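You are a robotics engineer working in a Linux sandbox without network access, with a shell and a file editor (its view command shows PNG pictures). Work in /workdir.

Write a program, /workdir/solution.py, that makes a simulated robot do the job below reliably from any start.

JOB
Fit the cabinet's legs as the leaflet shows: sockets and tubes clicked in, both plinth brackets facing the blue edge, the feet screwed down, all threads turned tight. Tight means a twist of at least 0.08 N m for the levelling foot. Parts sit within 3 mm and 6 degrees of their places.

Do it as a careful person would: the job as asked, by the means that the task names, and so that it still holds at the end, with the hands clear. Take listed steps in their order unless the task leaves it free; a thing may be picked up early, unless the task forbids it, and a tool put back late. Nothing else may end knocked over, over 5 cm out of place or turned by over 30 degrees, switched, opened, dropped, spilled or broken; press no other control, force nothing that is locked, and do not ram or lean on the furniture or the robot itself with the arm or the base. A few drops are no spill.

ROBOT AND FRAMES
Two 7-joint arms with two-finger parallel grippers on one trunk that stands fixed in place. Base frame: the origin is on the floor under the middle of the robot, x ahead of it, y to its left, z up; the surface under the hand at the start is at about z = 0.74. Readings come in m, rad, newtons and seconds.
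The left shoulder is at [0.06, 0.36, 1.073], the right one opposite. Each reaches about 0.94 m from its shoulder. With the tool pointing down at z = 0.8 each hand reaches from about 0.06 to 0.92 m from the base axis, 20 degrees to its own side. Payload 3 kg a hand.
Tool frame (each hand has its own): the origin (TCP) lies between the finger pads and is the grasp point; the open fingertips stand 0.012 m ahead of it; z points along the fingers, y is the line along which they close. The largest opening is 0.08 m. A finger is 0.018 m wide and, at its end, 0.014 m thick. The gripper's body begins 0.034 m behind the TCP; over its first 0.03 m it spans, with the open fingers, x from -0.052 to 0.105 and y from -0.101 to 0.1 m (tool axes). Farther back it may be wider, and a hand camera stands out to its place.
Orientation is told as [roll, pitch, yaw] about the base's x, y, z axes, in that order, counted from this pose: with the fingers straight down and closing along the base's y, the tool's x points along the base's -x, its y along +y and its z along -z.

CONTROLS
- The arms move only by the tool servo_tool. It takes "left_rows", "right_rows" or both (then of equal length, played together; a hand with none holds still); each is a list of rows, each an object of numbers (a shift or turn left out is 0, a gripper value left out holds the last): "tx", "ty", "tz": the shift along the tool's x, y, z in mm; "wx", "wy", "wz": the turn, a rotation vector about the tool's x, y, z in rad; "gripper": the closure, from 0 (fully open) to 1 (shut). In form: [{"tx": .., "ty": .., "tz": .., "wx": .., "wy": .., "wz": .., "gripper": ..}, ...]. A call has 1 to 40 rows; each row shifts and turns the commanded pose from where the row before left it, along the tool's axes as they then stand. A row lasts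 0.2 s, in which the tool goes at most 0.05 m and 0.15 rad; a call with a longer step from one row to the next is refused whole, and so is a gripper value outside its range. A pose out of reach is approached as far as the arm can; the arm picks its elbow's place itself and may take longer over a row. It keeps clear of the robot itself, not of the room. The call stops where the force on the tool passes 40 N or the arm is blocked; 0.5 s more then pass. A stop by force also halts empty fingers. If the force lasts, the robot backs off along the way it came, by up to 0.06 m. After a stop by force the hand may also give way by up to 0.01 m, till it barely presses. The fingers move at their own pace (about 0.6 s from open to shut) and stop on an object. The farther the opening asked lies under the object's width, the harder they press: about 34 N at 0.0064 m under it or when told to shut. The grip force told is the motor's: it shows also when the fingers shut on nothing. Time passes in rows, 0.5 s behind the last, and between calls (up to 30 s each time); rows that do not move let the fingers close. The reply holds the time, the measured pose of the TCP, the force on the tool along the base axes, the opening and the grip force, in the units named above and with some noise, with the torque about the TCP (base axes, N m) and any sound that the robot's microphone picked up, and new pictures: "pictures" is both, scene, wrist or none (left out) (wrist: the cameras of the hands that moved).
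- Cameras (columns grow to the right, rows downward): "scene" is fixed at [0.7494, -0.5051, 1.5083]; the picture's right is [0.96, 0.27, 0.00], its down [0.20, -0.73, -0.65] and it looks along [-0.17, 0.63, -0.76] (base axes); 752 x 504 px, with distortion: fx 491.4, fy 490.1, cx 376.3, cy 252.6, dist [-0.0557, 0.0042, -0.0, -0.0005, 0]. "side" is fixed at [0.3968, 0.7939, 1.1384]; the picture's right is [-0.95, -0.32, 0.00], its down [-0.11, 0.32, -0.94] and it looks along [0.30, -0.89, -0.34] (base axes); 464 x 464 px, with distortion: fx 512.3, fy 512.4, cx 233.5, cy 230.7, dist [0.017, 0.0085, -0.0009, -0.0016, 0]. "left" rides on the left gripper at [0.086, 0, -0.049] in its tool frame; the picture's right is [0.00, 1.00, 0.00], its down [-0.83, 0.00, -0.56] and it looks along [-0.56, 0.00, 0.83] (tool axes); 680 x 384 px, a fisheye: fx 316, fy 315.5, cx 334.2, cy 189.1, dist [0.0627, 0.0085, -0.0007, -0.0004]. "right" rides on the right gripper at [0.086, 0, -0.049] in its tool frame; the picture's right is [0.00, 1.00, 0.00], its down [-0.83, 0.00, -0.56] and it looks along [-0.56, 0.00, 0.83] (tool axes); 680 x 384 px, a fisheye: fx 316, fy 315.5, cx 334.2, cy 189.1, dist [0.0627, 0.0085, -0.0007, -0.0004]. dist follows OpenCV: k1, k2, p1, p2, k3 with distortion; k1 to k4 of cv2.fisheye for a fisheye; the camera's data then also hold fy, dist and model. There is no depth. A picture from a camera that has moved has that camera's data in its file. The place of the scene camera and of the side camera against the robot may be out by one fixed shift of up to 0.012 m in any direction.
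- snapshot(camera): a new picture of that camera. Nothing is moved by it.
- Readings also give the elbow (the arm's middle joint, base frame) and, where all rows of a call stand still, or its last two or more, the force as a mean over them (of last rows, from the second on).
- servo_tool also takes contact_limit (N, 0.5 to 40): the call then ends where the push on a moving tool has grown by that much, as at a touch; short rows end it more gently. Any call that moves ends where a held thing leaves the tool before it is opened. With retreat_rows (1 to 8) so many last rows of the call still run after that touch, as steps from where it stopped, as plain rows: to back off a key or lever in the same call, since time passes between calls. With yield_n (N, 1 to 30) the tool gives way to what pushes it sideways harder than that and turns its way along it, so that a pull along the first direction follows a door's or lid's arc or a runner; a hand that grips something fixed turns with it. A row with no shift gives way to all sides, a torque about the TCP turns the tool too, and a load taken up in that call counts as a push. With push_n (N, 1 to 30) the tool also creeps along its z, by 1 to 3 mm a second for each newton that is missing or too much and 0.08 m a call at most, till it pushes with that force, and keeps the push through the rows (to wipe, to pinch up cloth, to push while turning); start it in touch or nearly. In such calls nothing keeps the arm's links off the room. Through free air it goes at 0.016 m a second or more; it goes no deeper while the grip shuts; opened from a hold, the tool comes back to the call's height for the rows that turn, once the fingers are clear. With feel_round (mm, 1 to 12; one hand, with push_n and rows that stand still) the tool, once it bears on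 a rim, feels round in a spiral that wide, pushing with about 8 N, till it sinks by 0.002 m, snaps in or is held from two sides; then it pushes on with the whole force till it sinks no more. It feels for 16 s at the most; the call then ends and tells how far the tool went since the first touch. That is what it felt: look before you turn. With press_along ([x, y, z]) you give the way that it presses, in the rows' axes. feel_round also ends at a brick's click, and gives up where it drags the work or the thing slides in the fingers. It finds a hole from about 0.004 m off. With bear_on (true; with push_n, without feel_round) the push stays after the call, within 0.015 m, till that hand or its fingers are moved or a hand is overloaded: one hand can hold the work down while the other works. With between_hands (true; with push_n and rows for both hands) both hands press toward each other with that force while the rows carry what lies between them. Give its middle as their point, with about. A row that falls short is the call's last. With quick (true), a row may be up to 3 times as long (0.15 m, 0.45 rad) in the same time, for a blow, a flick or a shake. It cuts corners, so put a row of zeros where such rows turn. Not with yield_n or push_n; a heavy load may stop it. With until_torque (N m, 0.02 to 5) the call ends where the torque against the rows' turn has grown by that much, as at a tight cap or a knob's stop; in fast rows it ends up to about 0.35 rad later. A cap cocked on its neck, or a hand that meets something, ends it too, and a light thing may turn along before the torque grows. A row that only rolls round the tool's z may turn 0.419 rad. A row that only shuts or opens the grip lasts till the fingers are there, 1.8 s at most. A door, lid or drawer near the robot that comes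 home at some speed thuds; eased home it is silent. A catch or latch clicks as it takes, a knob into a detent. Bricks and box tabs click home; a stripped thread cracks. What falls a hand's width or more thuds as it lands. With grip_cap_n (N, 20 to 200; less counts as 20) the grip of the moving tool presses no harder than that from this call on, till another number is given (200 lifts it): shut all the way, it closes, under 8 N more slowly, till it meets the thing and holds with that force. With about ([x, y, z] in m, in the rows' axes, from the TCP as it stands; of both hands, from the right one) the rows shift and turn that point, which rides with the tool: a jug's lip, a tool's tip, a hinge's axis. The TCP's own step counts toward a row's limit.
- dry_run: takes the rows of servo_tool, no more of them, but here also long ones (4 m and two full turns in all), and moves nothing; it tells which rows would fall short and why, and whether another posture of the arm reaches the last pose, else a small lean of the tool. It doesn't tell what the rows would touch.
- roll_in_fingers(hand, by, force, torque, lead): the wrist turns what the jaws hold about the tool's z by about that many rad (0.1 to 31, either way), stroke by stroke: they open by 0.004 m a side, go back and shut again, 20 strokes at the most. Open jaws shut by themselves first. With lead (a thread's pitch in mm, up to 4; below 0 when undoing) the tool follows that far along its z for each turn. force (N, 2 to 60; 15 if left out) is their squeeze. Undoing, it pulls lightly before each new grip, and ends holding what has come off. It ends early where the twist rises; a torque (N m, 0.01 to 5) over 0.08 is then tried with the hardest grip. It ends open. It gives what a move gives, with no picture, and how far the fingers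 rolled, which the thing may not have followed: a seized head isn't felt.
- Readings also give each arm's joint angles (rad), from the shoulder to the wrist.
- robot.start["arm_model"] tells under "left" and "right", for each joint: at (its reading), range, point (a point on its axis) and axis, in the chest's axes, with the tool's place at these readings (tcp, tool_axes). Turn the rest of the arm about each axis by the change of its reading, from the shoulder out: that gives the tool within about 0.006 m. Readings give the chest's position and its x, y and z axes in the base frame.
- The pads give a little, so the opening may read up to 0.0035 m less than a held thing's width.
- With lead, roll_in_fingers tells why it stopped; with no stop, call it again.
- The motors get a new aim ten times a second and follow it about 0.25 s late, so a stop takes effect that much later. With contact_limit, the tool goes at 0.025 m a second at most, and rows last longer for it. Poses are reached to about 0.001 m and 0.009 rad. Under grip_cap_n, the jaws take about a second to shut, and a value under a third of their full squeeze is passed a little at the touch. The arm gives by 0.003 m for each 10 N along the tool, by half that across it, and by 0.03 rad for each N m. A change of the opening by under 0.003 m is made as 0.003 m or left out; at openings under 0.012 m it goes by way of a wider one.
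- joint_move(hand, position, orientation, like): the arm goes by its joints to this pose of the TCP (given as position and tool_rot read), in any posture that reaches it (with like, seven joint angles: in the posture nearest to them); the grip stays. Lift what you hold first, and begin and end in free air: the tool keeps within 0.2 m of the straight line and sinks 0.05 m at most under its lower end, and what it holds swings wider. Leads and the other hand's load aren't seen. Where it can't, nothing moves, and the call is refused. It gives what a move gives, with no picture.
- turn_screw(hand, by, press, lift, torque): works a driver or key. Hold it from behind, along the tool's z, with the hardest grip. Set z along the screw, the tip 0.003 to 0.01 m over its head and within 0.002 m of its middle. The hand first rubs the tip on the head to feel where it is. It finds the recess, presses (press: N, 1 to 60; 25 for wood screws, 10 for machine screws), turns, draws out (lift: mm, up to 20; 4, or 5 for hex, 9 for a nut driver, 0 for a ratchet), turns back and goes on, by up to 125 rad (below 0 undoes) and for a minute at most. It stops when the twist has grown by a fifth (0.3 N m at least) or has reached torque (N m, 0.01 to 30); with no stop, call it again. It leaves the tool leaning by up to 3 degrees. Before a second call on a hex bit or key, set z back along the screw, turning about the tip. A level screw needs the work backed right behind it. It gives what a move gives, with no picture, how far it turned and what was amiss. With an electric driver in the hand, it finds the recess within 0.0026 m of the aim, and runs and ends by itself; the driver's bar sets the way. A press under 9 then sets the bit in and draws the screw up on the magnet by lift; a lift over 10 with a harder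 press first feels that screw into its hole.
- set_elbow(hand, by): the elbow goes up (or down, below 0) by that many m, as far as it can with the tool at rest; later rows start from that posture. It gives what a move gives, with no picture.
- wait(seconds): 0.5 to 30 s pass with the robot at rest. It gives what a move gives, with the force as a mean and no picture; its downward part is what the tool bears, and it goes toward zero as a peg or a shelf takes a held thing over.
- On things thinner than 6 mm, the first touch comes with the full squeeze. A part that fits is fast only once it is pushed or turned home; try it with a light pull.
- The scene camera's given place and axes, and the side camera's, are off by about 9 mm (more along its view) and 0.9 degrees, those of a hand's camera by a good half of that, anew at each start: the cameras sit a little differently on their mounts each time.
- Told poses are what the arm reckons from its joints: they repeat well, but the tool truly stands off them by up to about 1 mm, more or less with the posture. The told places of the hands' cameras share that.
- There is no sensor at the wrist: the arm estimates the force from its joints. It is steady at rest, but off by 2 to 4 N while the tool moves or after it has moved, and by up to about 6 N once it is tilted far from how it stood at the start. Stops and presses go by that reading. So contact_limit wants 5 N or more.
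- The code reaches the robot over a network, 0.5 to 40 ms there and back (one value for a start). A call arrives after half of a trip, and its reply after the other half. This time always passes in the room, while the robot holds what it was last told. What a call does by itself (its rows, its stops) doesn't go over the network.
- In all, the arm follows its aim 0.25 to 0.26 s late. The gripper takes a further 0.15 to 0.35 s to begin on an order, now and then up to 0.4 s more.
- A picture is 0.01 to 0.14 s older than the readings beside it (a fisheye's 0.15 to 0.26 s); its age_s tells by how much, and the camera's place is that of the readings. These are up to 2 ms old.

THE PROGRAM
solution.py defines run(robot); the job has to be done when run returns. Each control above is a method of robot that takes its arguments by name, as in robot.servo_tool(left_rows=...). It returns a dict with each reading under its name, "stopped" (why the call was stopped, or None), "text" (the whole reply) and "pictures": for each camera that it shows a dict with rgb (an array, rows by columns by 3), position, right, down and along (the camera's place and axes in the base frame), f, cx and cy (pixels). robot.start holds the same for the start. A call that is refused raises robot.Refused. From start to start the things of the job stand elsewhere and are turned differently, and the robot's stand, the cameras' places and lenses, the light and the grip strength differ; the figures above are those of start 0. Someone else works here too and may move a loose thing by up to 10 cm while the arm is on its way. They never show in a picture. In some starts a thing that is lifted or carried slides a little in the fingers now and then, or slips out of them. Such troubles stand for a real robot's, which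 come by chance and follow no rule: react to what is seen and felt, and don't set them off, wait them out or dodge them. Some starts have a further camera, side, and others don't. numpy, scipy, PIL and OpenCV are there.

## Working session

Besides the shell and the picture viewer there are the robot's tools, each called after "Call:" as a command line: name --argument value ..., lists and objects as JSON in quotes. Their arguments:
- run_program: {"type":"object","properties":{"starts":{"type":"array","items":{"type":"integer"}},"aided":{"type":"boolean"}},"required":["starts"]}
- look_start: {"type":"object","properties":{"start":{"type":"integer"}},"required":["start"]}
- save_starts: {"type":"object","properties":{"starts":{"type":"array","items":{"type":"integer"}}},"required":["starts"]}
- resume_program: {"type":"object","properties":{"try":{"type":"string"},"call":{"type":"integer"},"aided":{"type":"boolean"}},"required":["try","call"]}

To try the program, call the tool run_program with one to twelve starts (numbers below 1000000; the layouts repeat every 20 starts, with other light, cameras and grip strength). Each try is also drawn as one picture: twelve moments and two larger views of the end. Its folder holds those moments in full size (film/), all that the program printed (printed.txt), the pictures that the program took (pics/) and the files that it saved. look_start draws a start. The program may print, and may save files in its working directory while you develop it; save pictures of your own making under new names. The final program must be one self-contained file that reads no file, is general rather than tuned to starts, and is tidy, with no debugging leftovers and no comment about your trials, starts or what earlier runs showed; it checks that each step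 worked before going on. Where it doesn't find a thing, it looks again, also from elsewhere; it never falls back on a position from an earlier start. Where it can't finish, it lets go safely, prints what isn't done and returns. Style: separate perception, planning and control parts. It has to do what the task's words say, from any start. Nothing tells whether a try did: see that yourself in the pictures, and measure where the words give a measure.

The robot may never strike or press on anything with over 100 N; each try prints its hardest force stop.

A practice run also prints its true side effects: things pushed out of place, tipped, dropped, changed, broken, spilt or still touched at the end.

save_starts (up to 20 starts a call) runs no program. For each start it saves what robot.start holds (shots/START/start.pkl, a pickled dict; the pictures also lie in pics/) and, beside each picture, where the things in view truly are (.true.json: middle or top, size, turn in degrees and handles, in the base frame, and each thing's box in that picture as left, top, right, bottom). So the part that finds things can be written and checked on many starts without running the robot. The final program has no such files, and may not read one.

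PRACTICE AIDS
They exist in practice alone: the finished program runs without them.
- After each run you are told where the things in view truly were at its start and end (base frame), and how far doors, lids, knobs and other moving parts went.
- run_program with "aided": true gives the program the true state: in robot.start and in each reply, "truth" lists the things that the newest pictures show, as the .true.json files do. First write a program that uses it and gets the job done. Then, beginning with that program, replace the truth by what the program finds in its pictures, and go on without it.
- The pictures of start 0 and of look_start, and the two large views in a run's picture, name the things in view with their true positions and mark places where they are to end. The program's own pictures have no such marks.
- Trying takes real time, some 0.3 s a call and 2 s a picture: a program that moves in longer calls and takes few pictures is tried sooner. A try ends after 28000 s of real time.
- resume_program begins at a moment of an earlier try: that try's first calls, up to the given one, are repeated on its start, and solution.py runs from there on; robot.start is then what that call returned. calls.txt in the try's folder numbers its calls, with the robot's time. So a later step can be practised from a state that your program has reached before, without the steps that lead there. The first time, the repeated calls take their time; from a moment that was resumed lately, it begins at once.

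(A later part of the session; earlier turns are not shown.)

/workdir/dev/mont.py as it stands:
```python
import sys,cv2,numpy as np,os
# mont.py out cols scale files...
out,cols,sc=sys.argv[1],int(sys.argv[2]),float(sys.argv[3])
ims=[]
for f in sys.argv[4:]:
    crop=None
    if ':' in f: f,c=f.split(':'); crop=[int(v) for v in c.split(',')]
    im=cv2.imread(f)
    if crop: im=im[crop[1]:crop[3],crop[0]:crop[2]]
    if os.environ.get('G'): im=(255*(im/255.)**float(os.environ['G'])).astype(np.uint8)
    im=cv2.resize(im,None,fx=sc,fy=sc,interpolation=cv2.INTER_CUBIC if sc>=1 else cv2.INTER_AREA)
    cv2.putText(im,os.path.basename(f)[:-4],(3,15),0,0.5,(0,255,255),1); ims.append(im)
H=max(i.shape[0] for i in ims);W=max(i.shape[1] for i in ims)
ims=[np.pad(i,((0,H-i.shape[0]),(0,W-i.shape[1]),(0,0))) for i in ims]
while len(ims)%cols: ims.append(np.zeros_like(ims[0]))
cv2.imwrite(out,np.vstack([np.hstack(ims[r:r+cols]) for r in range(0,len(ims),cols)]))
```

```bash
cd /workdir; cat > dev/base.py <<'E'
import numpy as np, cv2, pickle
from scipy.spatial.transform import Rotation as Rot
R0=np.diag([-1.,1.,-1.])
def tool_R(rpy): return Rot.from_euler('xyz',rpy).as_matrix()@R0
def P(*a):
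    with open('log.txt','a') as f: print(*a,file=f)
class Arm:
    def __init__(s,robot,side):
        s.robot=robot; s.side=side; s.take(robot.start); s.rebase()
    def rebase(s): s.cp=s.p.copy(); s.cR=s.R.copy()
    def take(s,r):
        s.r=r
        k=s.side
        if k+'_position' in r:
            s.p=np.array(r[k+'_position']); s.rpy=np.array(r[k+'_tool_rot']); s.R=tool_R(s.rpy)
            s.F=np.array(r[k+'_wrist_force']); s.M=np.array(r[k+'_moment']); s.gap=r[k+'_finger_gap']; s.gf=r[k+'_finger_force']; s.q=r.get(k+'_joint angles')
        return r
    def rows(s,p,rpy=None,step=0.04,ang=0.14,grip=None):
        p0=s.cp; Ra=s.cR
        Rb=Ra if rpy is None else tool_R(rpy)
        d=np.array(p)-p0; w=Rot.from_matrix(Ra.T@Rb).as_rotvec()
        n=int(max(1,np.ceil(np.linalg.norm(d)/step),np.ceil(np.linalg.norm(w)/ang)))
        out=[];R=Ra
        for i in range(n):
            t=R.T@d/n*1000
            row=dict(tx=t[0],ty=t[1],tz=t[2],wx=w[0]/n,wy=w[1]/n,wz=w[2]/n)
            row={k:float(v) for k,v in row.items()}
            if grip is not None: row['gripper']=grip
            out.append(row); R=R@Rot.from_rotvec(w/n).as_matrix()
        return out
    def servo(s,rows,tag='',**kw):
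        r=s.take(s.robot.servo_tool(**{s.side+'_rows':rows},**kw))
        for row in rows:
            s.cp=s.cp+s.cR@np.array([row.get(k,0) for k in('tx','ty','tz')])/1000
            s.cR=s.cR@Rot.from_rotvec([row.get(k,0) for k in('wx','wy','wz')]).as_matrix()
        s.log(tag)
        if r['stopped'] or 'push_n' in kw or 'yield_n' in kw: s.rebase()
        return r
    def log(s,tag):
        r=s.r
        extra=[l for l in r['text'].split('\n') if not l.startswith(('left_','right_','chest','t:','left joints','right joints'))]
        P(f"{tag:7s}{s.side[0]} {r.get('t')} p={np.round(s.p*1000,1)} e={np.round((s.p-s.cp)*1000,1)} r={s.rpy} F={s.F} Mz={s.M[2]} g={s.gap*1e3:.1f}/{s.gf}",r.get('stopped') or '',extra or '')
    def move(s,p,rpy=None,step=0.04,grip=None,tag='move',**kw):
        return s.servo(s.rows(p,rpy,step=step,grip=grip),tag=tag,**kw)
    def look(s,p=None,rpy=None,pic='wrist'):
        return s.servo((s.rows(p,rpy) if p is not None else [])+[{}]*2,tag='look',pictures=pic)
    def grip(s,g,**kw): return s.servo([{'gripper':g}],'grip',**kw)
    def truth(s,name,near):
        r=s.robot.snapshot(camera='scene')
        T=[t for t in r['truth']['things']] if isinstance(r['truth'],dict) else r['truth']
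        T=[t for t in T if name in t['name']]
        t=min(T,key=lambda t:np.linalg.norm(np.array(t['centre'][:2])-near[:2]))
        P('   truth',{k:v for k,v in t.items() if k!='box'}); return t
E
cat dev/base.py > solution.py; cat >> solution.py <<'E'
def run(robot):
    L=Arm(robot,'left');R=Arm(robot,'right')
    R.move([0.45,-0.45,1.08],[0,0,0])
    A=L; Z=[0,0,0]
    H=np.array([0.575,0.15])
    A.move([0.54,0.263,0.87],Z); A.move([0.54,0.263,0.793],Z,step=0.02,grip=0.2)
    A.grip(1.0); A.look()
    A.move([0.54,0.263,0.87],step=0.02); A.look()
    A.look([*H,0.86],Z)
    A.move([*H,0.814],Z)
    for i in range(16):
        r=A.servo([{'tz':1.5}],'down')
        if r['stopped'] or A.F[2]>30: break
    A.truth('socket',H)
    A.servo([{}]*8,'push',push_n=30)
    A.truth('socket',H)
    A.look()
    A.grip(0.2)
    A.look([*H,0.90],Z)
    A.truth('socket',H)
E
```

```text
(no output)
```

Call:
run_program --starts '[0]' --aided true

```text
start 0: the program ran to its end; ended at 30 s after 32 calls; force stops 0; side effects: none; picture: runs/005_start0/film.png
truly, at the start (base frame, m): plinth bracket middle [0.788, 0.308, 0.77], turned -90.0 degrees; plinth bracket middle [0.788, -0.208, 0.77], turned -90.0 degrees; leg socket middle [0.54, 0.263, 0.783], turned -90.0 degrees; leg socket middle [0.63, 0.263, 0.783], turned -90.0 degrees; leg socket middle [0.54, 0.353, 0.783], turned -90.0 degrees; leg socket middle [0.63, 0.353, 0.783], turned -90.0 degrees; leg tube middle [0.715, 0.263, 0.808], turned -90.0 degrees; leg tube middle [0.715, 0.353, 0.808], turned -90.0 degrees; leg tube middle [0.715, -0.163, 0.808], turned -90.0 degrees; leg tube middle [0.715, -0.253, 0.808], turned -90.0 degrees; levelling foot middle [0.54, -0.163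, 0.796], turned -90.0 degrees; levelling foot middle [0.63, -0.163, 0.796], turned -90.0 degrees; levelling foot middle [0.54, -0.253, 0.796], turned -90.0 degrees; levelling foot middle [0.63, -0.253, 0.796], turned -90.0 degrees; cabinet floor panel middle [0.665, 0.05, 0.767], turned -90.0 degrees; cabinet legs board middle [0.66, 0.05, 0.76], turned -90.0 degrees
truly, at the end (base frame, m): plinth bracket middle [0.788, 0.308, 0.77], turned -90.0 degrees; plinth bracket middle [0.788, -0.208, 0.77], turned -90.0 degrees; leg socket middle [0.575, 0.15, 0.788], turned -90.0 degrees; leg socket middle [0.63, 0.263, 0.783], turned -90.0 degrees; leg socket middle [0.54, 0.353, 0.783], turned -90.0 degrees; leg socket middle [0.63, 0.353, 0.783], turned -90.0 degrees; leg tube middle [0.715, 0.263, 0.808], turned -90.0 degrees; leg tube middle [0.715, 0.353, 0.808], turned -90.0 degrees; leg tube middle [0.715, -0.163, 0.808], turned -90.0 degrees; leg tube middle [0.715, -0.253, 0.808], turned -90.0 degrees; levelling foot middle [0.54, -0.163, 0.796], turned -90.0 degrees; levelling foot middle [0.63, -0.163, 0.796], turned -90.0 degrees; levelling foot middle [0.54, -0.253, 0.796], turned -90.0 degrees; levelling foot middle [0.63, -0.253, 0.796], turned -90.0 degrees; cabinet floor panel middle [0.665, 0.05, 0.767], turned -90.0 degrees; cabinet legs board middle [0.66, 0.05, 0.76], turned -90.0 degrees
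```

```bash
cd /workdir; cat runs/005_start0/log.txt
```

```text
move   r 2.1 p=[ 449.9 -451.  1080. ] e=[-0.1 -1.  -0. ] r=[0.003 0.    0.004] F=[ 0.  -0.4  1.2] Mz=0.04 g=79.9/0.0  
move   l 3.9 p=[539.5 262.7 869.8] e=[-0.5 -0.3 -0.2] r=[0.    0.002 0.   ] F=[ 0.1 -0.5  1. ] Mz=0.06 g=79.9/0.1  
move   l 5.2 p=[540.2 263.2 793.4] e=[0.2 0.2 0.4] r=[0.    0.002 0.   ] F=[1.4 2.5 2.3] Mz=-0.12 g=64.0/0.1  
grip   l 6.8 p=[540.1 263.2 793.3] e=[0.1 0.2 0.3] r=[0.    0.002 0.   ] F=[1.4 2.7 2.1] Mz=-0.12 g=40.0/34.1  
look   l 7.7 p=[540.1 263.2 793.3] e=[0.1 0.2 0.3] r=[0.    0.002 0.   ] F=[1.5 2.7 1.9] Mz=-0.12 g=40.0/33.5  
move   l 9.0 p=[540.1 263.2 870.2] e=[0.1 0.2 0.2] r=[0.    0.002 0.   ] F=[0.9 0.6 0.6] Mz=-0.05 g=40.0/33.7  
look   l 9.9 p=[539.6 263.  870.2] e=[-0.4  0.   0.2] r=[0.    0.002 0.   ] F=[0.3 1.  0.1] Mz=0.02 g=40.0/33.6  
look   l 11.4 p=[575.2 149.6 860.5] e=[ 0.2 -0.4  0.5] r=[0. 0. 0.] F=[-1.3 -1.  -0.3] Mz=-0.15 g=40.0/34.8  
move   l 12.3 p=[574.8 150.1 814.6] e=[-0.2  0.1  0.6] r=[ 0.     0.    -0.002] F=[ 0.3 -0.5  0.8] Mz=-0.24 g=40.0/34.0  
down   l 13.0 p=[574.7 150.1 812.6] e=[-0.3  0.1  0.1] r=[0.    0.002 0.   ] F=[ 1.6 -0.1  2. ] Mz=-0.22 g=40.0/33.6  
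down   l 13.7 p=[574.7 150.1 811.3] e=[-0.3  0.1  0.3] r=[0.    0.002 0.   ] F=[2.5 1.1 0. ] Mz=-0.21 g=40.0/33.3  
down   l 14.4 p=[574.8 150.1 809.9] e=[-0.2  0.1  0.4] r=[0.    0.002 0.   ] F=[ 1.1 -0.4  0.6] Mz=-0.14 g=40.0/33.7  
down   l 15.1 p=[574.5 150.  808.9] e=[-0.5  0.   0.9] r=[0.    0.002 0.   ] F=[ 1.6 -0.6  0.7] Mz=-0.17 g=40.0/34.0  
down   l 15.8 p=[574.8 150.1 807.1] e=[-0.2  0.1  0.6] r=[0. 0. 0.] F=[ 1.  -0.7  3.1] Mz=-0.17 g=40.0/34.2  
down   l 16.5 p=[574.8 150.  806.6] e=[-0.2  0.   1.6] r=[0.    0.002 0.   ] F=[ 0.1 -0.8  4.2] Mz=-0.18 g=40.0/34.2  
down   l 17.2 p=[575.1 149.8 805.8] e=[ 0.1 -0.2  2.3] r=[0.    0.002 0.   ] F=[ 0.1 -1.1  5.5] Mz=-0.17 g=40.0/34.0  
down   l 17.9 p=[575.1 150.  805. ] e=[0.1 0.  3. ] r=[0.    0.002 0.   ] F=[-1.7  0.6  6.1] Mz=-0.1 g=40.0/34.2  
down   l 18.6 p=[575.2 150.  803.4] e=[0.2 0.  2.9] r=[0.    0.002 0.   ] F=[-2.2  1.   6.1] Mz=-0.19 g=40.0/34.2  
down   l 19.4 p=[575.2 150.  802.9] e=[0.2 0.  3.9] r=[0.    0.002 0.   ] F=[-2.2  0.9  8.8] Mz=-0.24 g=40.0/33.9  
down   l 20.1 p=[575.  149.9 802.6] e=[ 0.  -0.1  5.1] r=[0.    0.002 0.   ] F=[-3.5  2.2 10.9] Mz=-0.25 g=40.0/34.0  
down   l 20.8 p=[575.1 149.9 802.1] e=[ 0.1 -0.1  6.1] r=[0.    0.002 0.   ] F=[-3.3  2.2 13.4] Mz=-0.22 g=40.0/34.3  
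down   l 21.5 p=[575.2 149.9 801.3] e=[ 0.2 -0.1  6.8] r=[0.002 0.002 0.   ] F=[-4.1  2.2 14.8] Mz=-0.14 g=40.0/33.9  
down   l 22.2 p=[575.3 150.  800.4] e=[0.3 0.  7.4] r=[0.002 0.002 0.   ] F=[-5.9  2.4 15.3] Mz=-0.1 g=40.0/33.7  
down   l 22.9 p=[575.4 150.  798.5] e=[0.4 0.  7. ] r=[0.    0.002 0.   ] F=[-6.9  1.5 15.4] Mz=-0.1 g=40.0/34.3  ['heard: snap']
down   l 23.6 p=[575.3 149.9 797.5] e=[ 0.3 -0.1  7.5] r=[0. 0. 0.] F=[-8.   1.7 16.9] Mz=-0.06 g=40.0/34.1  
   truth {'name': 'leg socket', 'centre': [0.575, 0.15, 0.788], 'size': [0.058, 0.058, 0.047], 'yaw': -90.0, 'tilt': 0, 'foot_top_z': [0.764, 0.811]}
push   l 25.7 p=[575.3 149.8 797.3] e=[ 0.3 -0.2  7.3] r=[ 0.    -0.007  0.   ] F=[-12.7   4.2  29. ] Mz=-0.08 g=40.0/34.0  
   truth {'name': 'leg socket', 'centre': [0.575, 0.15, 0.787], 'size': [0.058, 0.058, 0.047], 'yaw': -90.0, 'tilt': 0, 'foot_top_z': [0.764, 0.811]}
look   l 26.6 p=[575.3 149.8 797.2] e=[ 0.   0.  -0.1] r=[ 0.    -0.007  0.   ] F=[-12.5   3.7  27.4] Mz=0.16 g=40.0/33.3  
grip   l 28.4 p=[575.5 150.2 797.1] e=[ 0.2  0.4 -0.2] r=[ 0.    -0.007  0.   ] F=[-1.2 -0.4  0.9] Mz=-0.02 g=64.0/0.1  
look   l 29.9 p=[575.1 150.2 887.3] e=[  0.1   0.2 -12.7] r=[0.002 0.007 0.   ] F=[ 0.7 -0.1  0.4] Mz=-0.24 g=64.0/0.1  
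   truth {'name': 'leg socket', 'centre': [0.575, 0.15, 0.788], 'size': [0.058, 0.058, 0.047], 'yaw': -90.0, 'tilt': 0, 'foot_top_z': [0.764, 0.811]}
```

```bash
cd /workdir; cat dev/base.py > solution.py; cat >> solution.py <<'E'
def run(robot):
    L=Arm(robot,'left');R=Arm(robot,'right')
    A=L; Z=[0,0,0]
    H=np.array([0.575,0.15])
    A.move([0.715,0.263,0.92],Z); A.move([0.715,0.263,0.835],Z,step=0.02,grip=0.3)
    A.grip(1.0); A.look()
    A.move([0.715,0.263,0.93],step=0.02); A.look()
    A.look([*H,0.92],Z)
    A.look([*H,0.895],Z)
    for i in range(30):
        r=A.servo([{'tz':2}],'down')
        if r['stopped'] or A.F[2]>30: break
    A.truth('tube',H)
    A.look()
    A.grip(0.3)
    A.look([*H,0.95],Z)
    A.truth('tube',H)
    A.move([0.791,0.308,0.95],Z); A.look([0.791,0.308,0.90],Z)
E
```

```text
(no output)
```

Call:
resume_program --try "runs/005_start0" --call 31 --aided true

```text
start 0: the program ran to its end; ended at 67 s after 41 calls; force stops 0; side effects: none; picture: runs/006_start0/film.png
truly, at the start (base frame, m): plinth bracket middle [0.788, 0.308, 0.77], turned -90.0 degrees; plinth bracket middle [0.788, -0.208, 0.77], turned -90.0 degrees; leg socket middle [0.54, 0.263, 0.783], turned -90.0 degrees; leg socket middle [0.63, 0.263, 0.783], turned -90.0 degrees; leg socket middle [0.54, 0.353, 0.783], turned -90.0 degrees; leg socket middle [0.63, 0.353, 0.783], turned -90.0 degrees; leg tube middle [0.715, 0.263, 0.808], turned -90.0 degrees; leg tube middle [0.715, 0.353, 0.808], turned -90.0 degrees; leg tube middle [0.715, -0.163, 0.808], turned -90.0 degrees; leg tube middle [0.715, -0.253, 0.808], turned -90.0 degrees; levelling foot middle [0.54, -0.163, 0.796], turned -90.0 degrees; levelling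 foot middle [0.63, -0.163, 0.796], turned -90.0 degrees; levelling foot middle [0.54, -0.253, 0.796], turned -90.0 degrees; levelling foot middle [0.63, -0.253, 0.796], turned -90.0 degrees; cabinet floor panel middle [0.665, 0.05, 0.767], turned -90.0 degrees; cabinet legs board middle [0.66, 0.05, 0.76], turned -90.0 degrees
truly, at the end (base frame, m): plinth bracket middle [0.788, 0.308, 0.77], turned -90.0 degrees; plinth bracket middle [0.788, -0.208, 0.77], turned -90.0 degrees; leg socket middle [0.576, 0.15, 0.787], turned -90.0 degrees; leg socket middle [0.63, 0.263, 0.783], turned -90.0 degrees; leg socket middle [0.54, 0.353, 0.783], turned -90.0 degrees; leg socket middle [0.63, 0.353, 0.783], turned -90.0 degrees; leg tube middle [0.576, 0.15, 0.831], turned -90.0 degrees; leg tube middle [0.715, 0.353, 0.808], turned -90.0 degrees; leg tube middle [0.715, -0.163, 0.808], turned -90.0 degrees; leg tube middle [0.715, -0.253, 0.808], turned -90.0 degrees; levelling foot middle [0.54, -0.163, 0.796], turned -90.0 degrees; levelling foot middle [0.63, -0.163, 0.796], turned -90.0 degrees; levelling foot middle [0.54, -0.253, 0.796], turned -90.0 degrees; levelling foot middle [0.63, -0.253, 0.796], turned -90.0 degrees; cabinet floor panel middle [0.665, 0.05, 0.767], turned -90.0 degrees; cabinet legs board middle [0.66, 0.05, 0.76], turned -90.0 degrees
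```

```bash
cd /workdir; ls runs; cat runs/006*/log.txt; tail -3 runs/006*/calls.txt
```

```text
002_start0
003_start0
003_start1
003_start15
003_start6
004_start0
005_start0
006_start0
move   l 31.4 p=[715.3 262.6 919.5] e=[ 0.3 -0.4 -0.5] r=[-0.006  0.004 -0.002] F=[ 1.1 -0.7  1. ] Mz=-0.22 g=64.0/0.1  
move   l 32.9 p=[715.2 262.7 835. ] e=[ 0.2 -0.3  0. ] r=[-0.004  0.002 -0.002] F=[ 0.5 -0.3  1.2] Mz=-0.25 g=56.0/0.1  
grip   l 34.5 p=[715.2 263.2 834.8] e=[ 0.2  0.2 -0.2] r=[-0.004  0.002 -0.002] F=[0.2 0.4 1. ] Mz=-0.23 g=32.1/34.1  
look   l 35.4 p=[715.2 263.2 834.8] e=[ 0.2  0.2 -0.2] r=[-0.004  0.002 -0.002] F=[0.1 0.3 1. ] Mz=-0.21 g=32.1/33.8  
move   l 36.9 p=[714.8 262.9 930.2] e=[-0.2 -0.1  0.2] r=[-0.004  0.004 -0.002] F=[-0.1  1.7 -1.6] Mz=-0.21 g=32.1/34.0  
look   l 37.8 p=[714.8 262.9 929.9] e=[-0.2 -0.1 -0.1] r=[-0.004  0.002 -0.002] F=[ 0.1  0.3 -2. ] Mz=-0.14 g=32.1/33.6  
look   l 39.7 p=[574.8 150.3 920. ] e=[-0.2  0.3  0. ] r=[-0.003  0.     0.   ] F=[ 1.7  0.5 -1. ] Mz=-0.03 g=32.1/34.4  
look   l 40.9 p=[575.  150.3 894.8] e=[ 0.   0.3 -0.2] r=[-0.003  0.     0.   ] F=[-0.2 -0.1  0.1] Mz=-0.01 g=32.1/33.7  
down   l 41.6 p=[574.9 150.3 892.8] e=[-0.1  0.3 -0.2] r=[-0.003  0.     0.   ] F=[-1.8 -1.  -0.3] Mz=-0.02 g=32.1/34.4  
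down   l 42.3 p=[575.1 150.2 891.2] e=[0.1 0.2 0.2] r=[-0.003  0.     0.   ] F=[ 1.4 -1.3 -1.1] Mz=0.04 g=32.1/34.2  
down   l 43.0 p=[575.1 150.3 889. ] e=[0.1 0.3 0. ] r=[-0.003  0.     0.   ] F=[ 1.2 -1.4  0.2] Mz=0.0 g=32.1/33.8  
down   l 43.7 p=[575.  150.3 886.7] e=[ 0.   0.3 -0.3] r=[-0.003  0.     0.   ] F=[-0.7  0.4  0.5] Mz=-0.06 g=32.1/34.0  
down   l 44.4 p=[575.  150.4 885.2] e=[0.  0.4 0.2] r=[-0.003  0.     0.   ] F=[-1.6  1.1  1.8] Mz=-0.2 g=32.1/34.2  
down   l 45.1 p=[574.9 150.3 883.1] e=[-0.1  0.3  0.1] r=[-0.003  0.     0.   ] F=[ 1.2  0.4 -2.5] Mz=-0.22 g=32.1/33.9  
down   l 45.8 p=[574.9 150.4 880.9] e=[-0.1  0.4 -0.1] r=[-0.003  0.     0.   ] F=[ 0.9 -1.  -1. ] Mz=-0.25 g=32.1/34.1  
down   l 46.5 p=[575.1 150.1 879.1] e=[0.1 0.1 0.1] r=[-0.003  0.     0.   ] F=[0.4 1.1 0.5] Mz=-0.16 g=32.1/34.5  
down   l 47.2 p=[575.3 150.3 877. ] e=[0.3 0.3 0. ] r=[-0.003  0.     0.   ] F=[-0.1 -0.2  0.1] Mz=-0.13 g=32.1/34.0  
down   l 47.9 p=[575.2 150.3 874.8] e=[ 0.2  0.3 -0.2] r=[-0.003  0.     0.   ] F=[0.4 0.  0.3] Mz=-0.15 g=32.1/34.0  
down   l 48.6 p=[575.1 150.4 872.4] e=[ 0.1  0.4 -0.6] r=[-0.003  0.     0.   ] F=[-0.8 -0.4  0.6] Mz=-0.02 g=32.1/33.8  
down   l 49.3 p=[575.2 150.3 871.1] e=[0.2 0.3 0.1] r=[-0.003  0.     0.   ] F=[ 0.2 -1.3  0.1] Mz=0.0 g=32.1/34.3  
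down   l 50.0 p=[575.2 150.5 868.9] e=[ 0.2  0.5 -0.1] r=[-0.003  0.     0.   ] F=[ 0.8 -0.7 -0.2] Mz=-0.16 g=32.1/34.0  
down   l 50.7 p=[575.  150.3 866.5] e=[ 0.   0.3 -0.5] r=[-0.003  0.     0.   ] F=[ 0.1 -0.7  0.9] Mz=-0.3 g=32.1/33.9  
down   l 51.4 p=[575.2 150.4 864.5] e=[ 0.2  0.4 -0.5] r=[-0.003  0.     0.   ] F=[ 0.2  0.6 -0.6] Mz=-0.34 g=32.1/34.0  
down   l 52.1 p=[575.2 150.4 862.9] e=[ 0.2  0.4 -0.1] r=[-0.003  0.     0.   ] F=[1.1 0.6 0.7] Mz=-0.29 g=32.1/33.8  
down   l 52.8 p=[575.  150.5 860.6] e=[ 0.   0.5 -0.4] r=[-0.003  0.     0.   ] F=[ 0.2 -0.1  1.7] Mz=-0.21 g=32.1/33.5  
down   l 53.5 p=[575.5 150.3 859.2] e=[0.5 0.3 0.2] r=[-0.002  0.     0.   ] F=[0.4 0.4 1.4] Mz=-0.3 g=32.1/33.2  
down   l 54.2 p=[575.6 150.2 859.1] e=[0.6 0.2 2.1] r=[-0.002  0.     0.   ] F=[-0.3  0.6  5.8] Mz=-0.31 g=32.1/34.4  
down   l 54.9 p=[575.9 150.  859.1] e=[0.9 0.  4.1] r=[-0.002  0.002  0.   ] F=[-1.9  1.2  9.6] Mz=-0.31 g=32.1/34.0  
down   l 55.6 p=[575.8 150.1 859.1] e=[0.8 0.1 6.1] r=[0.    0.002 0.   ] F=[-3.3  1.8 14.2] Mz=-0.3 g=32.1/34.0  
down   l 56.3 p=[575.7 149.9 859.1] e=[ 0.7 -0.1  8.1] r=[0.002 0.    0.   ] F=[-3.   3.3 17.9] Mz=-0.27 g=32.1/33.8  
down   l 57.0 p=[576.1 149.9 859. ] e=[ 1.1 -0.1 10. ] r=[ 0.    -0.004  0.   ] F=[-3.6  1.2 22. ] Mz=-0.38 g=32.1/33.9  
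down   l 57.7 p=[576.2 149.9 858.9] e=[ 1.2 -0.1 11.9] r=[ 0.    -0.004  0.   ] F=[-4.7  1.7 25.6] Mz=-0.39 g=32.1/34.2  
down   l 58.4 p=[576.7 149.7 858.9] e=[ 1.7 -0.3 13.9] r=[ 0.    -0.005 -0.002] F=[-5.8  2.2 29.9] Mz=-0.39 g=32.1/34.3  
down   l 59.1 p=[577.2 149.5 858.7] e=[ 2.2 -0.5 15.7] r=[ 0.    -0.009 -0.002] F=[-7.3  2.7 33.6] Mz=-0.39 g=32.1/33.6  
   truth {'name': 'leg tube', 'centre': [0.577, 0.15, 0.832], 'size': [0.032, 0.032, 0.1], 'yaw': -90.0, 'tilt': 1, 'foot_top_z': [0.782, 0.882]}
look   l 60.1 p=[576.5 149.8 857.7] e=[ 1.5 -0.2 14.7] r=[-0.002 -0.01  -0.002] F=[-9.4  4.8 31.5] Mz=-0.2 g=32.1/33.8  ['heard: snap']
grip   l 62.0 p=[575.9 150.  857.7] e=[ 0.9  0.  14.7] r=[-0.003 -0.014 -0.002] F=[-0.1  0.2  1. ] Mz=-0.12 g=56.0/0.0  
look   l 63.5 p=[574.7 150.  949.6] e=[-0.3  0.  -0.4] r=[ 0.     0.001 -0.002] F=[ 0.6 -1.2  0.6] Mz=-0.02 g=56.0/0.1  
   truth {'name': 'leg tube', 'centre': [0.576, 0.15, 0.831], 'size': [0.032, 0.032, 0.1], 'yaw': -90.0, 'tilt': 0, 'foot_top_z': [0.781, 0.881]}
move   l 65.5 p=[791.4 309.1 950. ] e=[ 0.4  1.1 -0. ] r=[-0.002  0.003 -0.004] F=[-0.9 -1.5  0.2] Mz=-0.05 g=56.0/0.0  
look   l 66.8 p=[791.4 308.4 899.4] e=[ 0.4  0.4 -0.6] r=[ 0.     0.001 -0.002] F=[ 0.  -0.7  0.9] Mz=-0.07 g=56.0/0.1  
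70 63.5 s snapshot
71 65.5 s servo_tool
72 66.8 s servo_tool
```

```bash
cd /workdir; cat dev/base.py > solution.py; cat >> solution.py <<'E'
def run(robot):
    L=Arm(robot,'left');R=Arm(robot,'right')
    A=L; Z=[0,0,0]
    H=np.array([0.575,0.15])
    A.move([0.7905,0.308,0.784],Z,step=0.02,grip=0.3)
    A.look()
    A.grip(1.0); A.look()
    A.move([0.7905,0.308,0.93],step=0.02); A.look()
    A.look([*H,0.935],Z)
    A.look([*H,0.915],Z)
    for i in range(24):
        r=A.servo([{'tz':3}],'down')
        if r['stopped'] or A.F[2]>8: break
    A.truth('bracket',H)
    A.look()
    A.grip(0.3)
    A.look([*H,0.95],Z)
    A.truth('bracket',H)
    A.move([0.54,-0.163,0.95],Z,grip=0.0); A.look([0.54,-0.163,0.90],Z)
    A.move([0.54,-0.163,0.827],Z,step=0.02)
    A.look()
    A.grip(1.0); A.look()
    A.move([0.54,-0.163,0.97],step=0.02); A.look(pic='both')
    A.look([*H,0.99],Z)
    A.look([*H,0.96],Z)
    robot.snapshot(camera='side')
    for i in range(30):
        r=A.servo([{'tz':2}],'down')
        if r['stopped'] or A.F[2]>8: break
    A.truth('foot',H)
    A.look()
E
```

```text
(no output)
```

Call:
resume_program --try "runs/006_start0" --call 72 --aided true

```text
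start 0: the program ran to its end; ended at 128 s after 68 calls; force stops 0; side effects: legs foot0 is still touched; picture: runs/007_start0/film.png
truly, at the start (base frame, m): plinth bracket middle [0.788, 0.308, 0.77], turned -90.0 degrees; plinth bracket middle [0.788, -0.208, 0.77], turned -90.0 degrees; leg socket middle [0.54, 0.263, 0.783], turned -90.0 degrees; leg socket middle [0.63, 0.263, 0.783], turned -90.0 degrees; leg socket middle [0.54, 0.353, 0.783], turned -90.0 degrees; leg socket middle [0.63, 0.353, 0.783], turned -90.0 degrees; leg tube middle [0.715, 0.263, 0.808], turned -90.0 degrees; leg tube middle [0.715, 0.353, 0.808], turned -90.0 degrees; leg tube middle [0.715, -0.163, 0.808], turned -90.0 degrees; leg tube middle [0.715, -0.253, 0.808], turned -90.0 degrees; levelling foot middle [0.54, -0.163, 0.796], turned -90.0 degrees; levelling foot middle [0.63, -0.163, 0.796], turned -90.0 degrees; levelling foot middle [0.54, -0.253, 0.796], turned -90.0 degrees; levelling foot middle [0.63, -0.253, 0.796], turned -90.0 degrees; cabinet floor panel middle [0.665, 0.05, 0.767], turned -90.0 degrees; cabinet legs board middle [0.66, 0.05, 0.76], turned -90.0 degrees
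truly, at the end (base frame, m): plinth bracket middle [0.573, 0.149, 0.823], turned -88.0 degrees; plinth bracket middle [0.788, -0.208, 0.77], turned -90.0 degrees; leg socket middle [0.575, 0.149, 0.787], turned -90.0 degrees; leg socket middle [0.63, 0.263, 0.783], turned -90.0 degrees; leg socket middle [0.54, 0.353, 0.783], turned -90.0 degrees; leg socket middle [0.63, 0.353, 0.783], turned -90.0 degrees; leg tube middle [0.575, 0.149, 0.831], turned -90.0 degrees; leg tube middle [0.715, 0.353, 0.808], turned -90.0 degrees; leg tube middle [0.715, -0.163, 0.808], turned -90.0 degrees; leg tube middle [0.715, -0.253, 0.808], turned -90.0 degrees; levelling foot middle [0.575, 0.149, 0.897], turned -90.0 degrees; levelling foot middle [0.63, -0.163, 0.796], turned -90.0 degrees; levelling foot middle [0.54, -0.253, 0.796], turned -90.0 degrees; levelling foot middle [0.63, -0.253, 0.796], turned -90.0 degrees; cabinet floor panel middle [0.665, 0.05, 0.767], turned -90.0 degrees; cabinet legs board middle [0.66, 0.05, 0.76], turned -90.0 degrees
```

```bash
cd /workdir; cat runs/007*/log.txt | cut -c1-190; tail -3 runs/007*/calls.txt; ls runs/007*/pics/*.png | xargs -n1 basename | tr '\n' ' '
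```

```text
move   l 68.5 p=[791.4 308.  785.1] e=[ 0.9 -0.   1.1] r=[ 0.     0.    -0.002] F=[ 0.9 -1.   0.9] Mz=-0.14 g=56.0/0.2  
look   l 69.4 p=[791.2 308.  784.6] e=[ 0.7 -0.   0.6] r=[ 0.     0.002 -0.002] F=[ 0.2 -0.1  0.2] Mz=-0.19 g=56.0/0.0  
grip   l 71.0 p=[791.2 308.  784.6] e=[ 0.7 -0.   0.6] r=[ 0.     0.002 -0.002] F=[ 0.2 -0.1  0.2] Mz=-0.2 g=39.1/34.1  
look   l 71.9 p=[791.2 308.  784.6] e=[ 0.7 -0.   0.6] r=[ 0.     0.002 -0.002] F=[ 0.1 -0.3  0.2] Mz=-0.19 g=39.1/33.6  
move   l 74.0 p=[790.3 308.1 931.2] e=[-0.2  0.1  1.2] r=[ 0.     0.002 -0.002] F=[ 1.   0.  -1.8] Mz=-0.1 g=39.1/34.1  
look   l 74.9 p=[790.3 308.  930.9] e=[-0.2 -0.   0.9] r=[ 0.     0.002 -0.002] F=[ 0.9  0.  -1.8] Mz=-0.1 g=39.1/34.4  
look   l 77.2 p=[575.3 149.1 935.5] e=[ 0.3 -0.9  0.5] r=[ 0.    -0.004  0.   ] F=[ 0.5 -0.1  1.6] Mz=-0.05 g=39.1/34.0  
look   l 78.3 p=[575.4 148.9 915.4] e=[ 0.4 -1.1  0.4] r=[ 0.    -0.004  0.   ] F=[ 0.7 -1.4  0.5] Mz=-0.08 g=39.1/34.0  
down   l 79.0 p=[575.2 149.  912.4] e=[ 0.2 -1.   0.4] r=[ 0.    -0.004  0.   ] F=[ 0.9 -0.8  2.2] Mz=0.02 g=39.1/33.9  
down   l 79.7 p=[575.5 148.9 909.6] e=[ 0.5 -1.1  0.6] r=[ 0.    -0.004  0.   ] F=[-0.7  0.   0. ] Mz=-0.06 g=39.1/33.9  
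down   l 80.5 p=[575.3 148.8 906.5] e=[ 0.3 -1.2  0.5] r=[ 0.    -0.004  0.   ] F=[-0.3 -1.5  0.6] Mz=-0.1 g=39.1/33.8  
down   l 81.2 p=[575.9 149.2 906. ] e=[ 0.9 -0.8  3. ] r=[ 0.003 -0.005  0.   ] F=[ 0.1 -0.8  6.7] Mz=-0.15 g=39.1/34.0  
down   l 81.8 p=[575.3 149.2 900.5] e=[ 0.3 -0.8  0.5] r=[ 0.    -0.003  0.   ] F=[-1.1 -0.6  2.7] Mz=-0.07 g=39.1/34.5  
down   l 82.6 p=[575.7 149.4 897. ] e=[ 0.7 -0.6  0. ] r=[ 0.    -0.003  0.   ] F=[1.3 0.1 2.2] Mz=-0.14 g=39.1/33.8  
down   l 83.3 p=[575.8 149.7 894.6] e=[ 0.8 -0.3  0.6] r=[ 0.    -0.003  0.   ] F=[0.3 0.4 1.7] Mz=-0.14 g=39.1/33.6  
down   l 84.0 p=[575.9 149.9 891.7] e=[ 0.9 -0.1  0.7] r=[ 0.    -0.003  0.   ] F=[1.7 1.1 0.2] Mz=-0.06 g=39.1/34.3  
down   l 84.7 p=[576.1 149.6 889.9] e=[ 1.1 -0.4  1.9] r=[ 0.    -0.005  0.   ] F=[ 2.3 -0.5  3.7] Mz=-0.1 g=39.1/33.8  
down   l 85.4 p=[575.8 149.5 886.6] e=[ 0.8 -0.5  1.6] r=[ 0.    -0.005  0.   ] F=[5.1 0.1 3.6] Mz=-0.03 g=39.1/33.7  
down   l 86.1 p=[575.8 149.8 882.4] e=[ 0.8 -0.2  0.4] r=[ 0.    -0.003  0.   ] F=[ 1.4 -0.2  0.7] Mz=-0.14 g=39.1/33.7  
down   l 86.8 p=[575.8 149.6 880.7] e=[ 0.8 -0.4  1.7] r=[ 0.    -0.005  0.   ] F=[ 1.8  0.5 -0.5] Mz=-0.09 g=39.1/33.8  
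down   l 87.5 p=[575.8 149.6 876.6] e=[ 0.8 -0.4  0.6] r=[ 0.    -0.003  0.   ] F=[ 0.8 -0.6  0. ] Mz=-0.05 g=39.1/34.5  
down   l 88.2 p=[575.8 149.6 874. ] e=[ 0.8 -0.4  1. ] r=[ 0.    -0.003  0.   ] F=[ 0.9 -0.4 -0.2] Mz=-0.2 g=39.1/33.9  
down   l 88.9 p=[576.  149.5 871.4] e=[ 1.  -0.5  1.4] r=[ 0.    -0.005  0.   ] F=[3.  0.4 3.1] Mz=-0.18 g=39.1/34.0  
down   l 89.6 p=[575.7 149.3 867.3] e=[ 0.7 -0.7  0.3] r=[ 0.    -0.003  0.   ] F=[ 0.4 -2.  -0.6] Mz=-0.16 g=39.1/34.0  
down   l 90.3 p=[576.  149.5 864.3] e=[ 1.  -0.5  0.3] r=[ 0.    -0.003  0.   ] F=[ 1.3  0.3 -1.1] Mz=-0.23 g=39.1/34.4  
down   l 91.0 p=[575.7 149.7 861.9] e=[ 0.7 -0.3  0.9] r=[ 0.    -0.003  0.   ] F=[ 0.2 -0.4  0.9] Mz=-0.18 g=39.1/34.0  
down   l 91.7 p=[575.8 149.5 858.5] e=[ 0.8 -0.5  0.5] r=[ 0.    -0.003  0.   ] F=[-0.7  0.   0.7] Mz=-0.21 g=39.1/33.9  
down   l 92.4 p=[575.8 149.6 855.2] e=[ 0.8 -0.4  0.2] r=[ 0.    -0.003  0.   ] F=[-0.6 -0.1  1.3] Mz=-0.24 g=39.1/34.0  
down   l 93.1 p=[575.7 149.6 852.4] e=[ 0.7 -0.4  0.4] r=[ 0.    -0.003  0.   ] F=[-0.3 -1.4  0.4] Mz=-0.23 g=39.1/33.8  
down   l 93.8 p=[575.7 149.6 849.4] e=[ 0.7 -0.4  0.4] r=[ 0.    -0.003  0.   ] F=[-0.6 -1.9  0.9] Mz=-0.12 g=39.1/33.5  
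down   l 94.5 p=[575.7 149.5 846.9] e=[ 0.7 -0.5  0.9] r=[ 0.    -0.003  0.   ] F=[0.5 0.1 3.5] Mz=-0.08 g=39.1/34.0  
down   l 95.2 p=[575.9 149.5 846.9] e=[ 0.9 -0.5  3.9] r=[ 0.    -0.007  0.   ] F=[-1.   0.7  8.1] Mz=-0.08 g=39.1/34.0  
   truth {'name': 'plinth bracket', 'centre': [0.573, 0.15, 0.832], 'size': [0.044, 0.045, 0.024], 'yaw': -89.0, 'tilt': 5, 'foot_top_z': [0.818, 0.846]}
look   l 96.2 p=[575.9 149.5 846.9] e=[ 0.9 -0.5  3.9] r=[ 0.    -0.007  0.   ] F=[-0.8  0.4  8.1] Mz=-0.1 g=39.1/33.7  
grip   l 97.7 p=[575.8 149.6 846.9] e=[ 0.8 -0.4  3.9] r=[ 0.    -0.003  0.   ] F=[0.8 0.5 0.5] Mz=-0.01 g=56.0/0.1  
look   l 99.2 p=[575.3 149.2 951.3] e=[ 0.3 -0.8  1.3] r=[ 0.    -0.003  0.   ] F=[-1.1 -2.3 -0.5] Mz=-0.26 g=56.0/0.1  
   truth {'name': 'plinth bracket', 'centre': [0.574, 0.15, 0.823], 'size': [0.044, 0.045, 0.024], 'yaw': -88.0, 'tilt': 0, 'foot_top_z': [0.811, 0.835]}
move   l 101.3 p=[ 540.9 -163.7  951.3] e=[ 0.9 -0.7  1.3] r=[ 0.003 -0.003  0.002] F=[-1.7  0.  -0.1] Mz=-0.06 g=79.9/0.0  
look   l 102.6 p=[ 541.1 -163.7  901. ] e=[ 1.1 -0.7  1. ] r=[ 0.    -0.003  0.   ] F=[ 0.5 -0.5  0.4] Mz=-0.21 g=79.9/0.1  
move   l 103.9 p=[ 540.8 -163.9  827.4] e=[ 0.8 -0.9  0.4] r=[ 0.    -0.003  0.   ] F=[ 0.6 -1.1  0.3] Mz=-0.17 g=79.9/0.1  
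look   l 104.8 p=[ 540.9 -163.8  827.7] e=[ 0.9 -0.8  0.7] r=[ 0.    -0.003  0.   ] F=[-0.2 -0.5  0.6] Mz=-0.16 g=79.9/0.0  
grip   l 106.5 p=[ 540.9 -163.8  827.8] e=[ 0.9 -0.8  0.8] r=[-0.001 -0.003  0.   ] F=[ 0.3 -0.8  0.6] Mz=-0.22 g=55.2/34.0  
look   l 107.4 p=[ 540.9 -163.8  827.8] e=[ 0.9 -0.8  0.8] r=[-0.001 -0.003  0.   ] F=[ 0.3 -0.9  0.5] Mz=-0.23 g=55.2/33.6  
move   l 109.5 p=[ 541.  -163.6  970.7] e=[ 1.  -0.6  0.7] r=[ 0.    -0.003  0.   ] F=[ 0.7 -0.1 -0.1] Mz=-0.11 g=55.2/34.0  
look   l 110.4 p=[ 540.9 -163.8  970.8] e=[ 0.9 -0.8  0.8] r=[-0.001 -0.003  0.   ] F=[ 0.5  0.1 -0.3] Mz=-0.11 g=55.2/33.7  
look   l 112.9 p=[575.2 149.4 990.6] e=[ 0.2 -0.6  0.6] r=[-0.001 -0.003  0.   ] F=[-1.1 -0.4  0.1] Mz=-0.21 g=55.2/34.1  
look   l 114.0 p=[575.5 149.5 961. ] e=[ 0.5 -0.5  1. ] r=[-0.001 -0.003  0.   ] F=[0.3 0.2 0.4] Mz=-0.15 g=55.2/33.3  
down   l 114.7 p=[575.2 149.2 958.6] e=[ 0.2 -0.8  0.6] r=[-0.001 -0.003  0.   ] F=[-0.1  0.1 -0.1] Mz=-0.16 g=55.2/34.4  
down   l 115.5 p=[575.3 149.5 957.1] e=[ 0.3 -0.5  1.1] r=[-0.001 -0.003  0.   ] F=[-1.2 -0.2 -1.6] Mz=-0.03 g=55.2/34.0  
down   l 116.2 p=[575.3 149.5 954.7] e=[ 0.3 -0.5  0.7] r=[-0.001 -0.003  0.   ] F=[-0.7 -0.2 -0.2] Mz=-0.06 g=55.2/33.4  
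down   l 116.8 p=[575.4 149.5 952.8] e=[ 0.4 -0.5  0.8] r=[-0.001 -0.003  0.   ] F=[0.3 2.  2.9] Mz=-0.1 g=55.2/33.6  
down   l 117.5 p=[575.2 149.5 950.5] e=[ 0.2 -0.5  0.5] r=[-0.001 -0.003  0.   ] F=[1.1 0.4 0.8] Mz=-0.16 g=55.2/33.7  
down   l 118.3 p=[575.4 149.4 949.1] e=[ 0.4 -0.6  1.1] r=[-0.001 -0.003  0.   ] F=[ 0.1 -1.4  0.5] Mz=-0.1 g=55.2/33.7  
down   l 119.0 p=[575.7 149.6 947.1] e=[ 0.7 -0.4  1.1] r=[ 0.    -0.005  0.002] F=[ 2.  -1.5  0.8] Mz=-0.13 g=55.2/33.8  
down   l 119.7 p=[575.7 149.6 944.6] e=[ 0.7 -0.4  0.6] r=[ 0.    -0.005  0.   ] F=[ 1.1 -0.3  0. ] Mz=-0.13 g=55.2/33.8  
down   l 120.4 p=[575.8 149.6 942.8] e=[ 0.8 -0.4  0.8] r=[ 0.    -0.005  0.   ] F=[1.  0.5 0.8] Mz=-0.19 g=55.2/33.6  
down   l 121.1 p=[575.8 150.  940.8] e=[0.8 0.  0.8] r=[-0.001 -0.003  0.   ] F=[ 3.4 -0.7  1.8] Mz=-0.23 g=55.2/33.7  
down   l 121.8 p=[575.7 149.8 938.9] e=[ 0.7 -0.2  0.9] r=[-0.002 -0.007  0.002] F=[3.  1.5 0.8] Mz=-0.21 g=55.2/33.4  
down   l 122.5 p=[575.9 149.6 936.8] e=[ 0.9 -0.4  0.8] r=[-0.002 -0.003  0.002] F=[2.6 2.6 0.7] Mz=-0.16 g=55.2/33.3  
down   l 123.2 p=[575.6 149.8 935.2] e=[ 0.6 -0.2  1.2] r=[-0.002 -0.007  0.002] F=[2.9 0.7 2.5] Mz=-0.16 g=55.2/34.0  
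down   l 123.9 p=[576.  149.4 932.9] e=[ 1.  -0.6  0.9] r=[ 0.    -0.004  0.002] F=[ 3.  -0.6  2.2] Mz=-0.15 g=55.2/33.6  
down   l 124.6 p=[576.  149.6 930.5] e=[ 1.  -0.4  0.5] r=[-0.002 -0.002  0.002] F=[2.3 0.1 1.3] Mz=-0.07 g=55.2/33.8  
down   l 125.3 p=[575.8 149.4 928.5] e=[ 0.8 -0.6  0.5] r=[-0.002  0.     0.002] F=[1.  2.6 0.8] Mz=-0.06 g=55.2/33.4  
down   l 126.0 p=[575.8 149.4 928.4] e=[ 0.8 -0.6  2.4] r=[-0.002  0.     0.002] F=[0.2 1.9 5.2] Mz=-0.05 g=55.2/33.1  
down   l 126.7 p=[575.8 149.4 928.4] e=[ 0.8 -0.6  4.4] r=[-0.002  0.     0.002] F=[-1.1  2.5  9.3] Mz=-0.05 g=55.2/33.4  
   truth {'name': 'levelling foot', 'centre': [0.575, 0.149, 0.897], 'size': [0.056, 0.056, 0.077], 'yaw': -90.0, 'tilt': 0, 'foot_top_z': [0.858, 0.935]}
look   l 127.6 p=[575.8 149.4 928.4] e=[ 0.8 -0.6  4.4] r=[-0.002  0.     0.002] F=[-1.   2.5  9.3] Mz=-0.06 g=55.2/32.9  
138 126.7 s servo_tool
139 126.7 s snapshot
140 127.6 s servo_tool
086_left.png 089_left.png 091_left.png 094_left.png 095_left.png 096_left.png 124_scene.png 125_left.png 127_left.png 128_scene.png 130_left.png 132_left.png 135_left.png 137_left.png 137_scene.png 138_left.png 139_left.png 140_side.png 161_scene.png 162_left.png 
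```

```bash
cd /workdir/runs; ls 005*/pics 006*/pics | grep png | tr '\n' ' '; G=0.7 python3 ../dev/mont.py ../dev/a.png 3 0.95 005_start0/pics/00[4-9]_left.png 005_start0/pics/01*_left.png 006_start0/pics/04[0-9]_left.png 007_start0/pics/{089,094,095,125,127,135,137,138,139,162}_left.png 007_start0/pics/140_side.png:0,40,464,424
```

```text
000_left.png 000_right.png 000_scene.png 000_side.png 006_left.png 008_left.png 009_left.png 030_scene.png 032_scene.png 033_left.png 035_left.png 036_scene.png 037_left.png 042_left.png 044_left.png 045_left.png 047_left.png 077_scene.png 078_left.png 080_left.png 081_scene.png 083_left.png [ WARN:0@0.059] global loadsave.cpp:275 findDecoder imread_('005_start0/pics/01*_left.png'): can't open/read file: check file path/integrity
Traceback (most recent call last):
  File "/workdir/runs/../dev/mont.py", line 10, in <module>
    if os.environ.get('G'): im=(255*(im/255.)**float(os.environ['G'])).astype(np.uint8)
                                     ~~^~~~~
TypeError: unsupported operand type(s) for /: 'NoneType' and 'float'
```

View /workdir/dev/a.png

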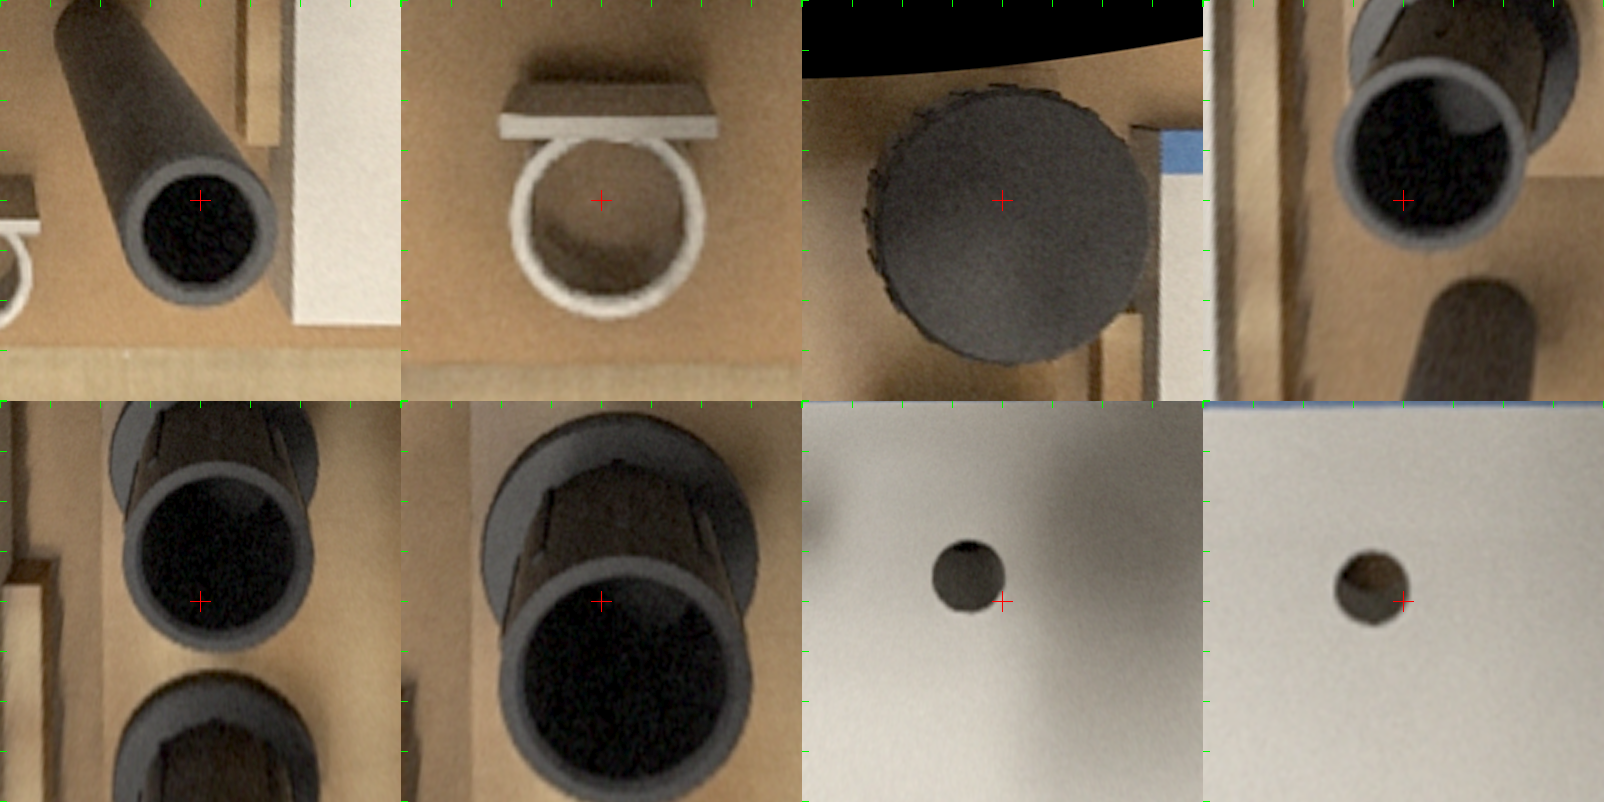

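```bash
cd /workdir/runs; G=0.7 python3 ../dev/mont.py ../dev/a.png 3 0.9 005_start0/pics/00[89]_left.png 006_start0/pics/04[457]_left.png 007_start0/pics/{091,094,095,125,127,137,138,139,162}_left.png 007_start0/pics/140_side.png:0,40,464,424
```

```text
(no output)
```

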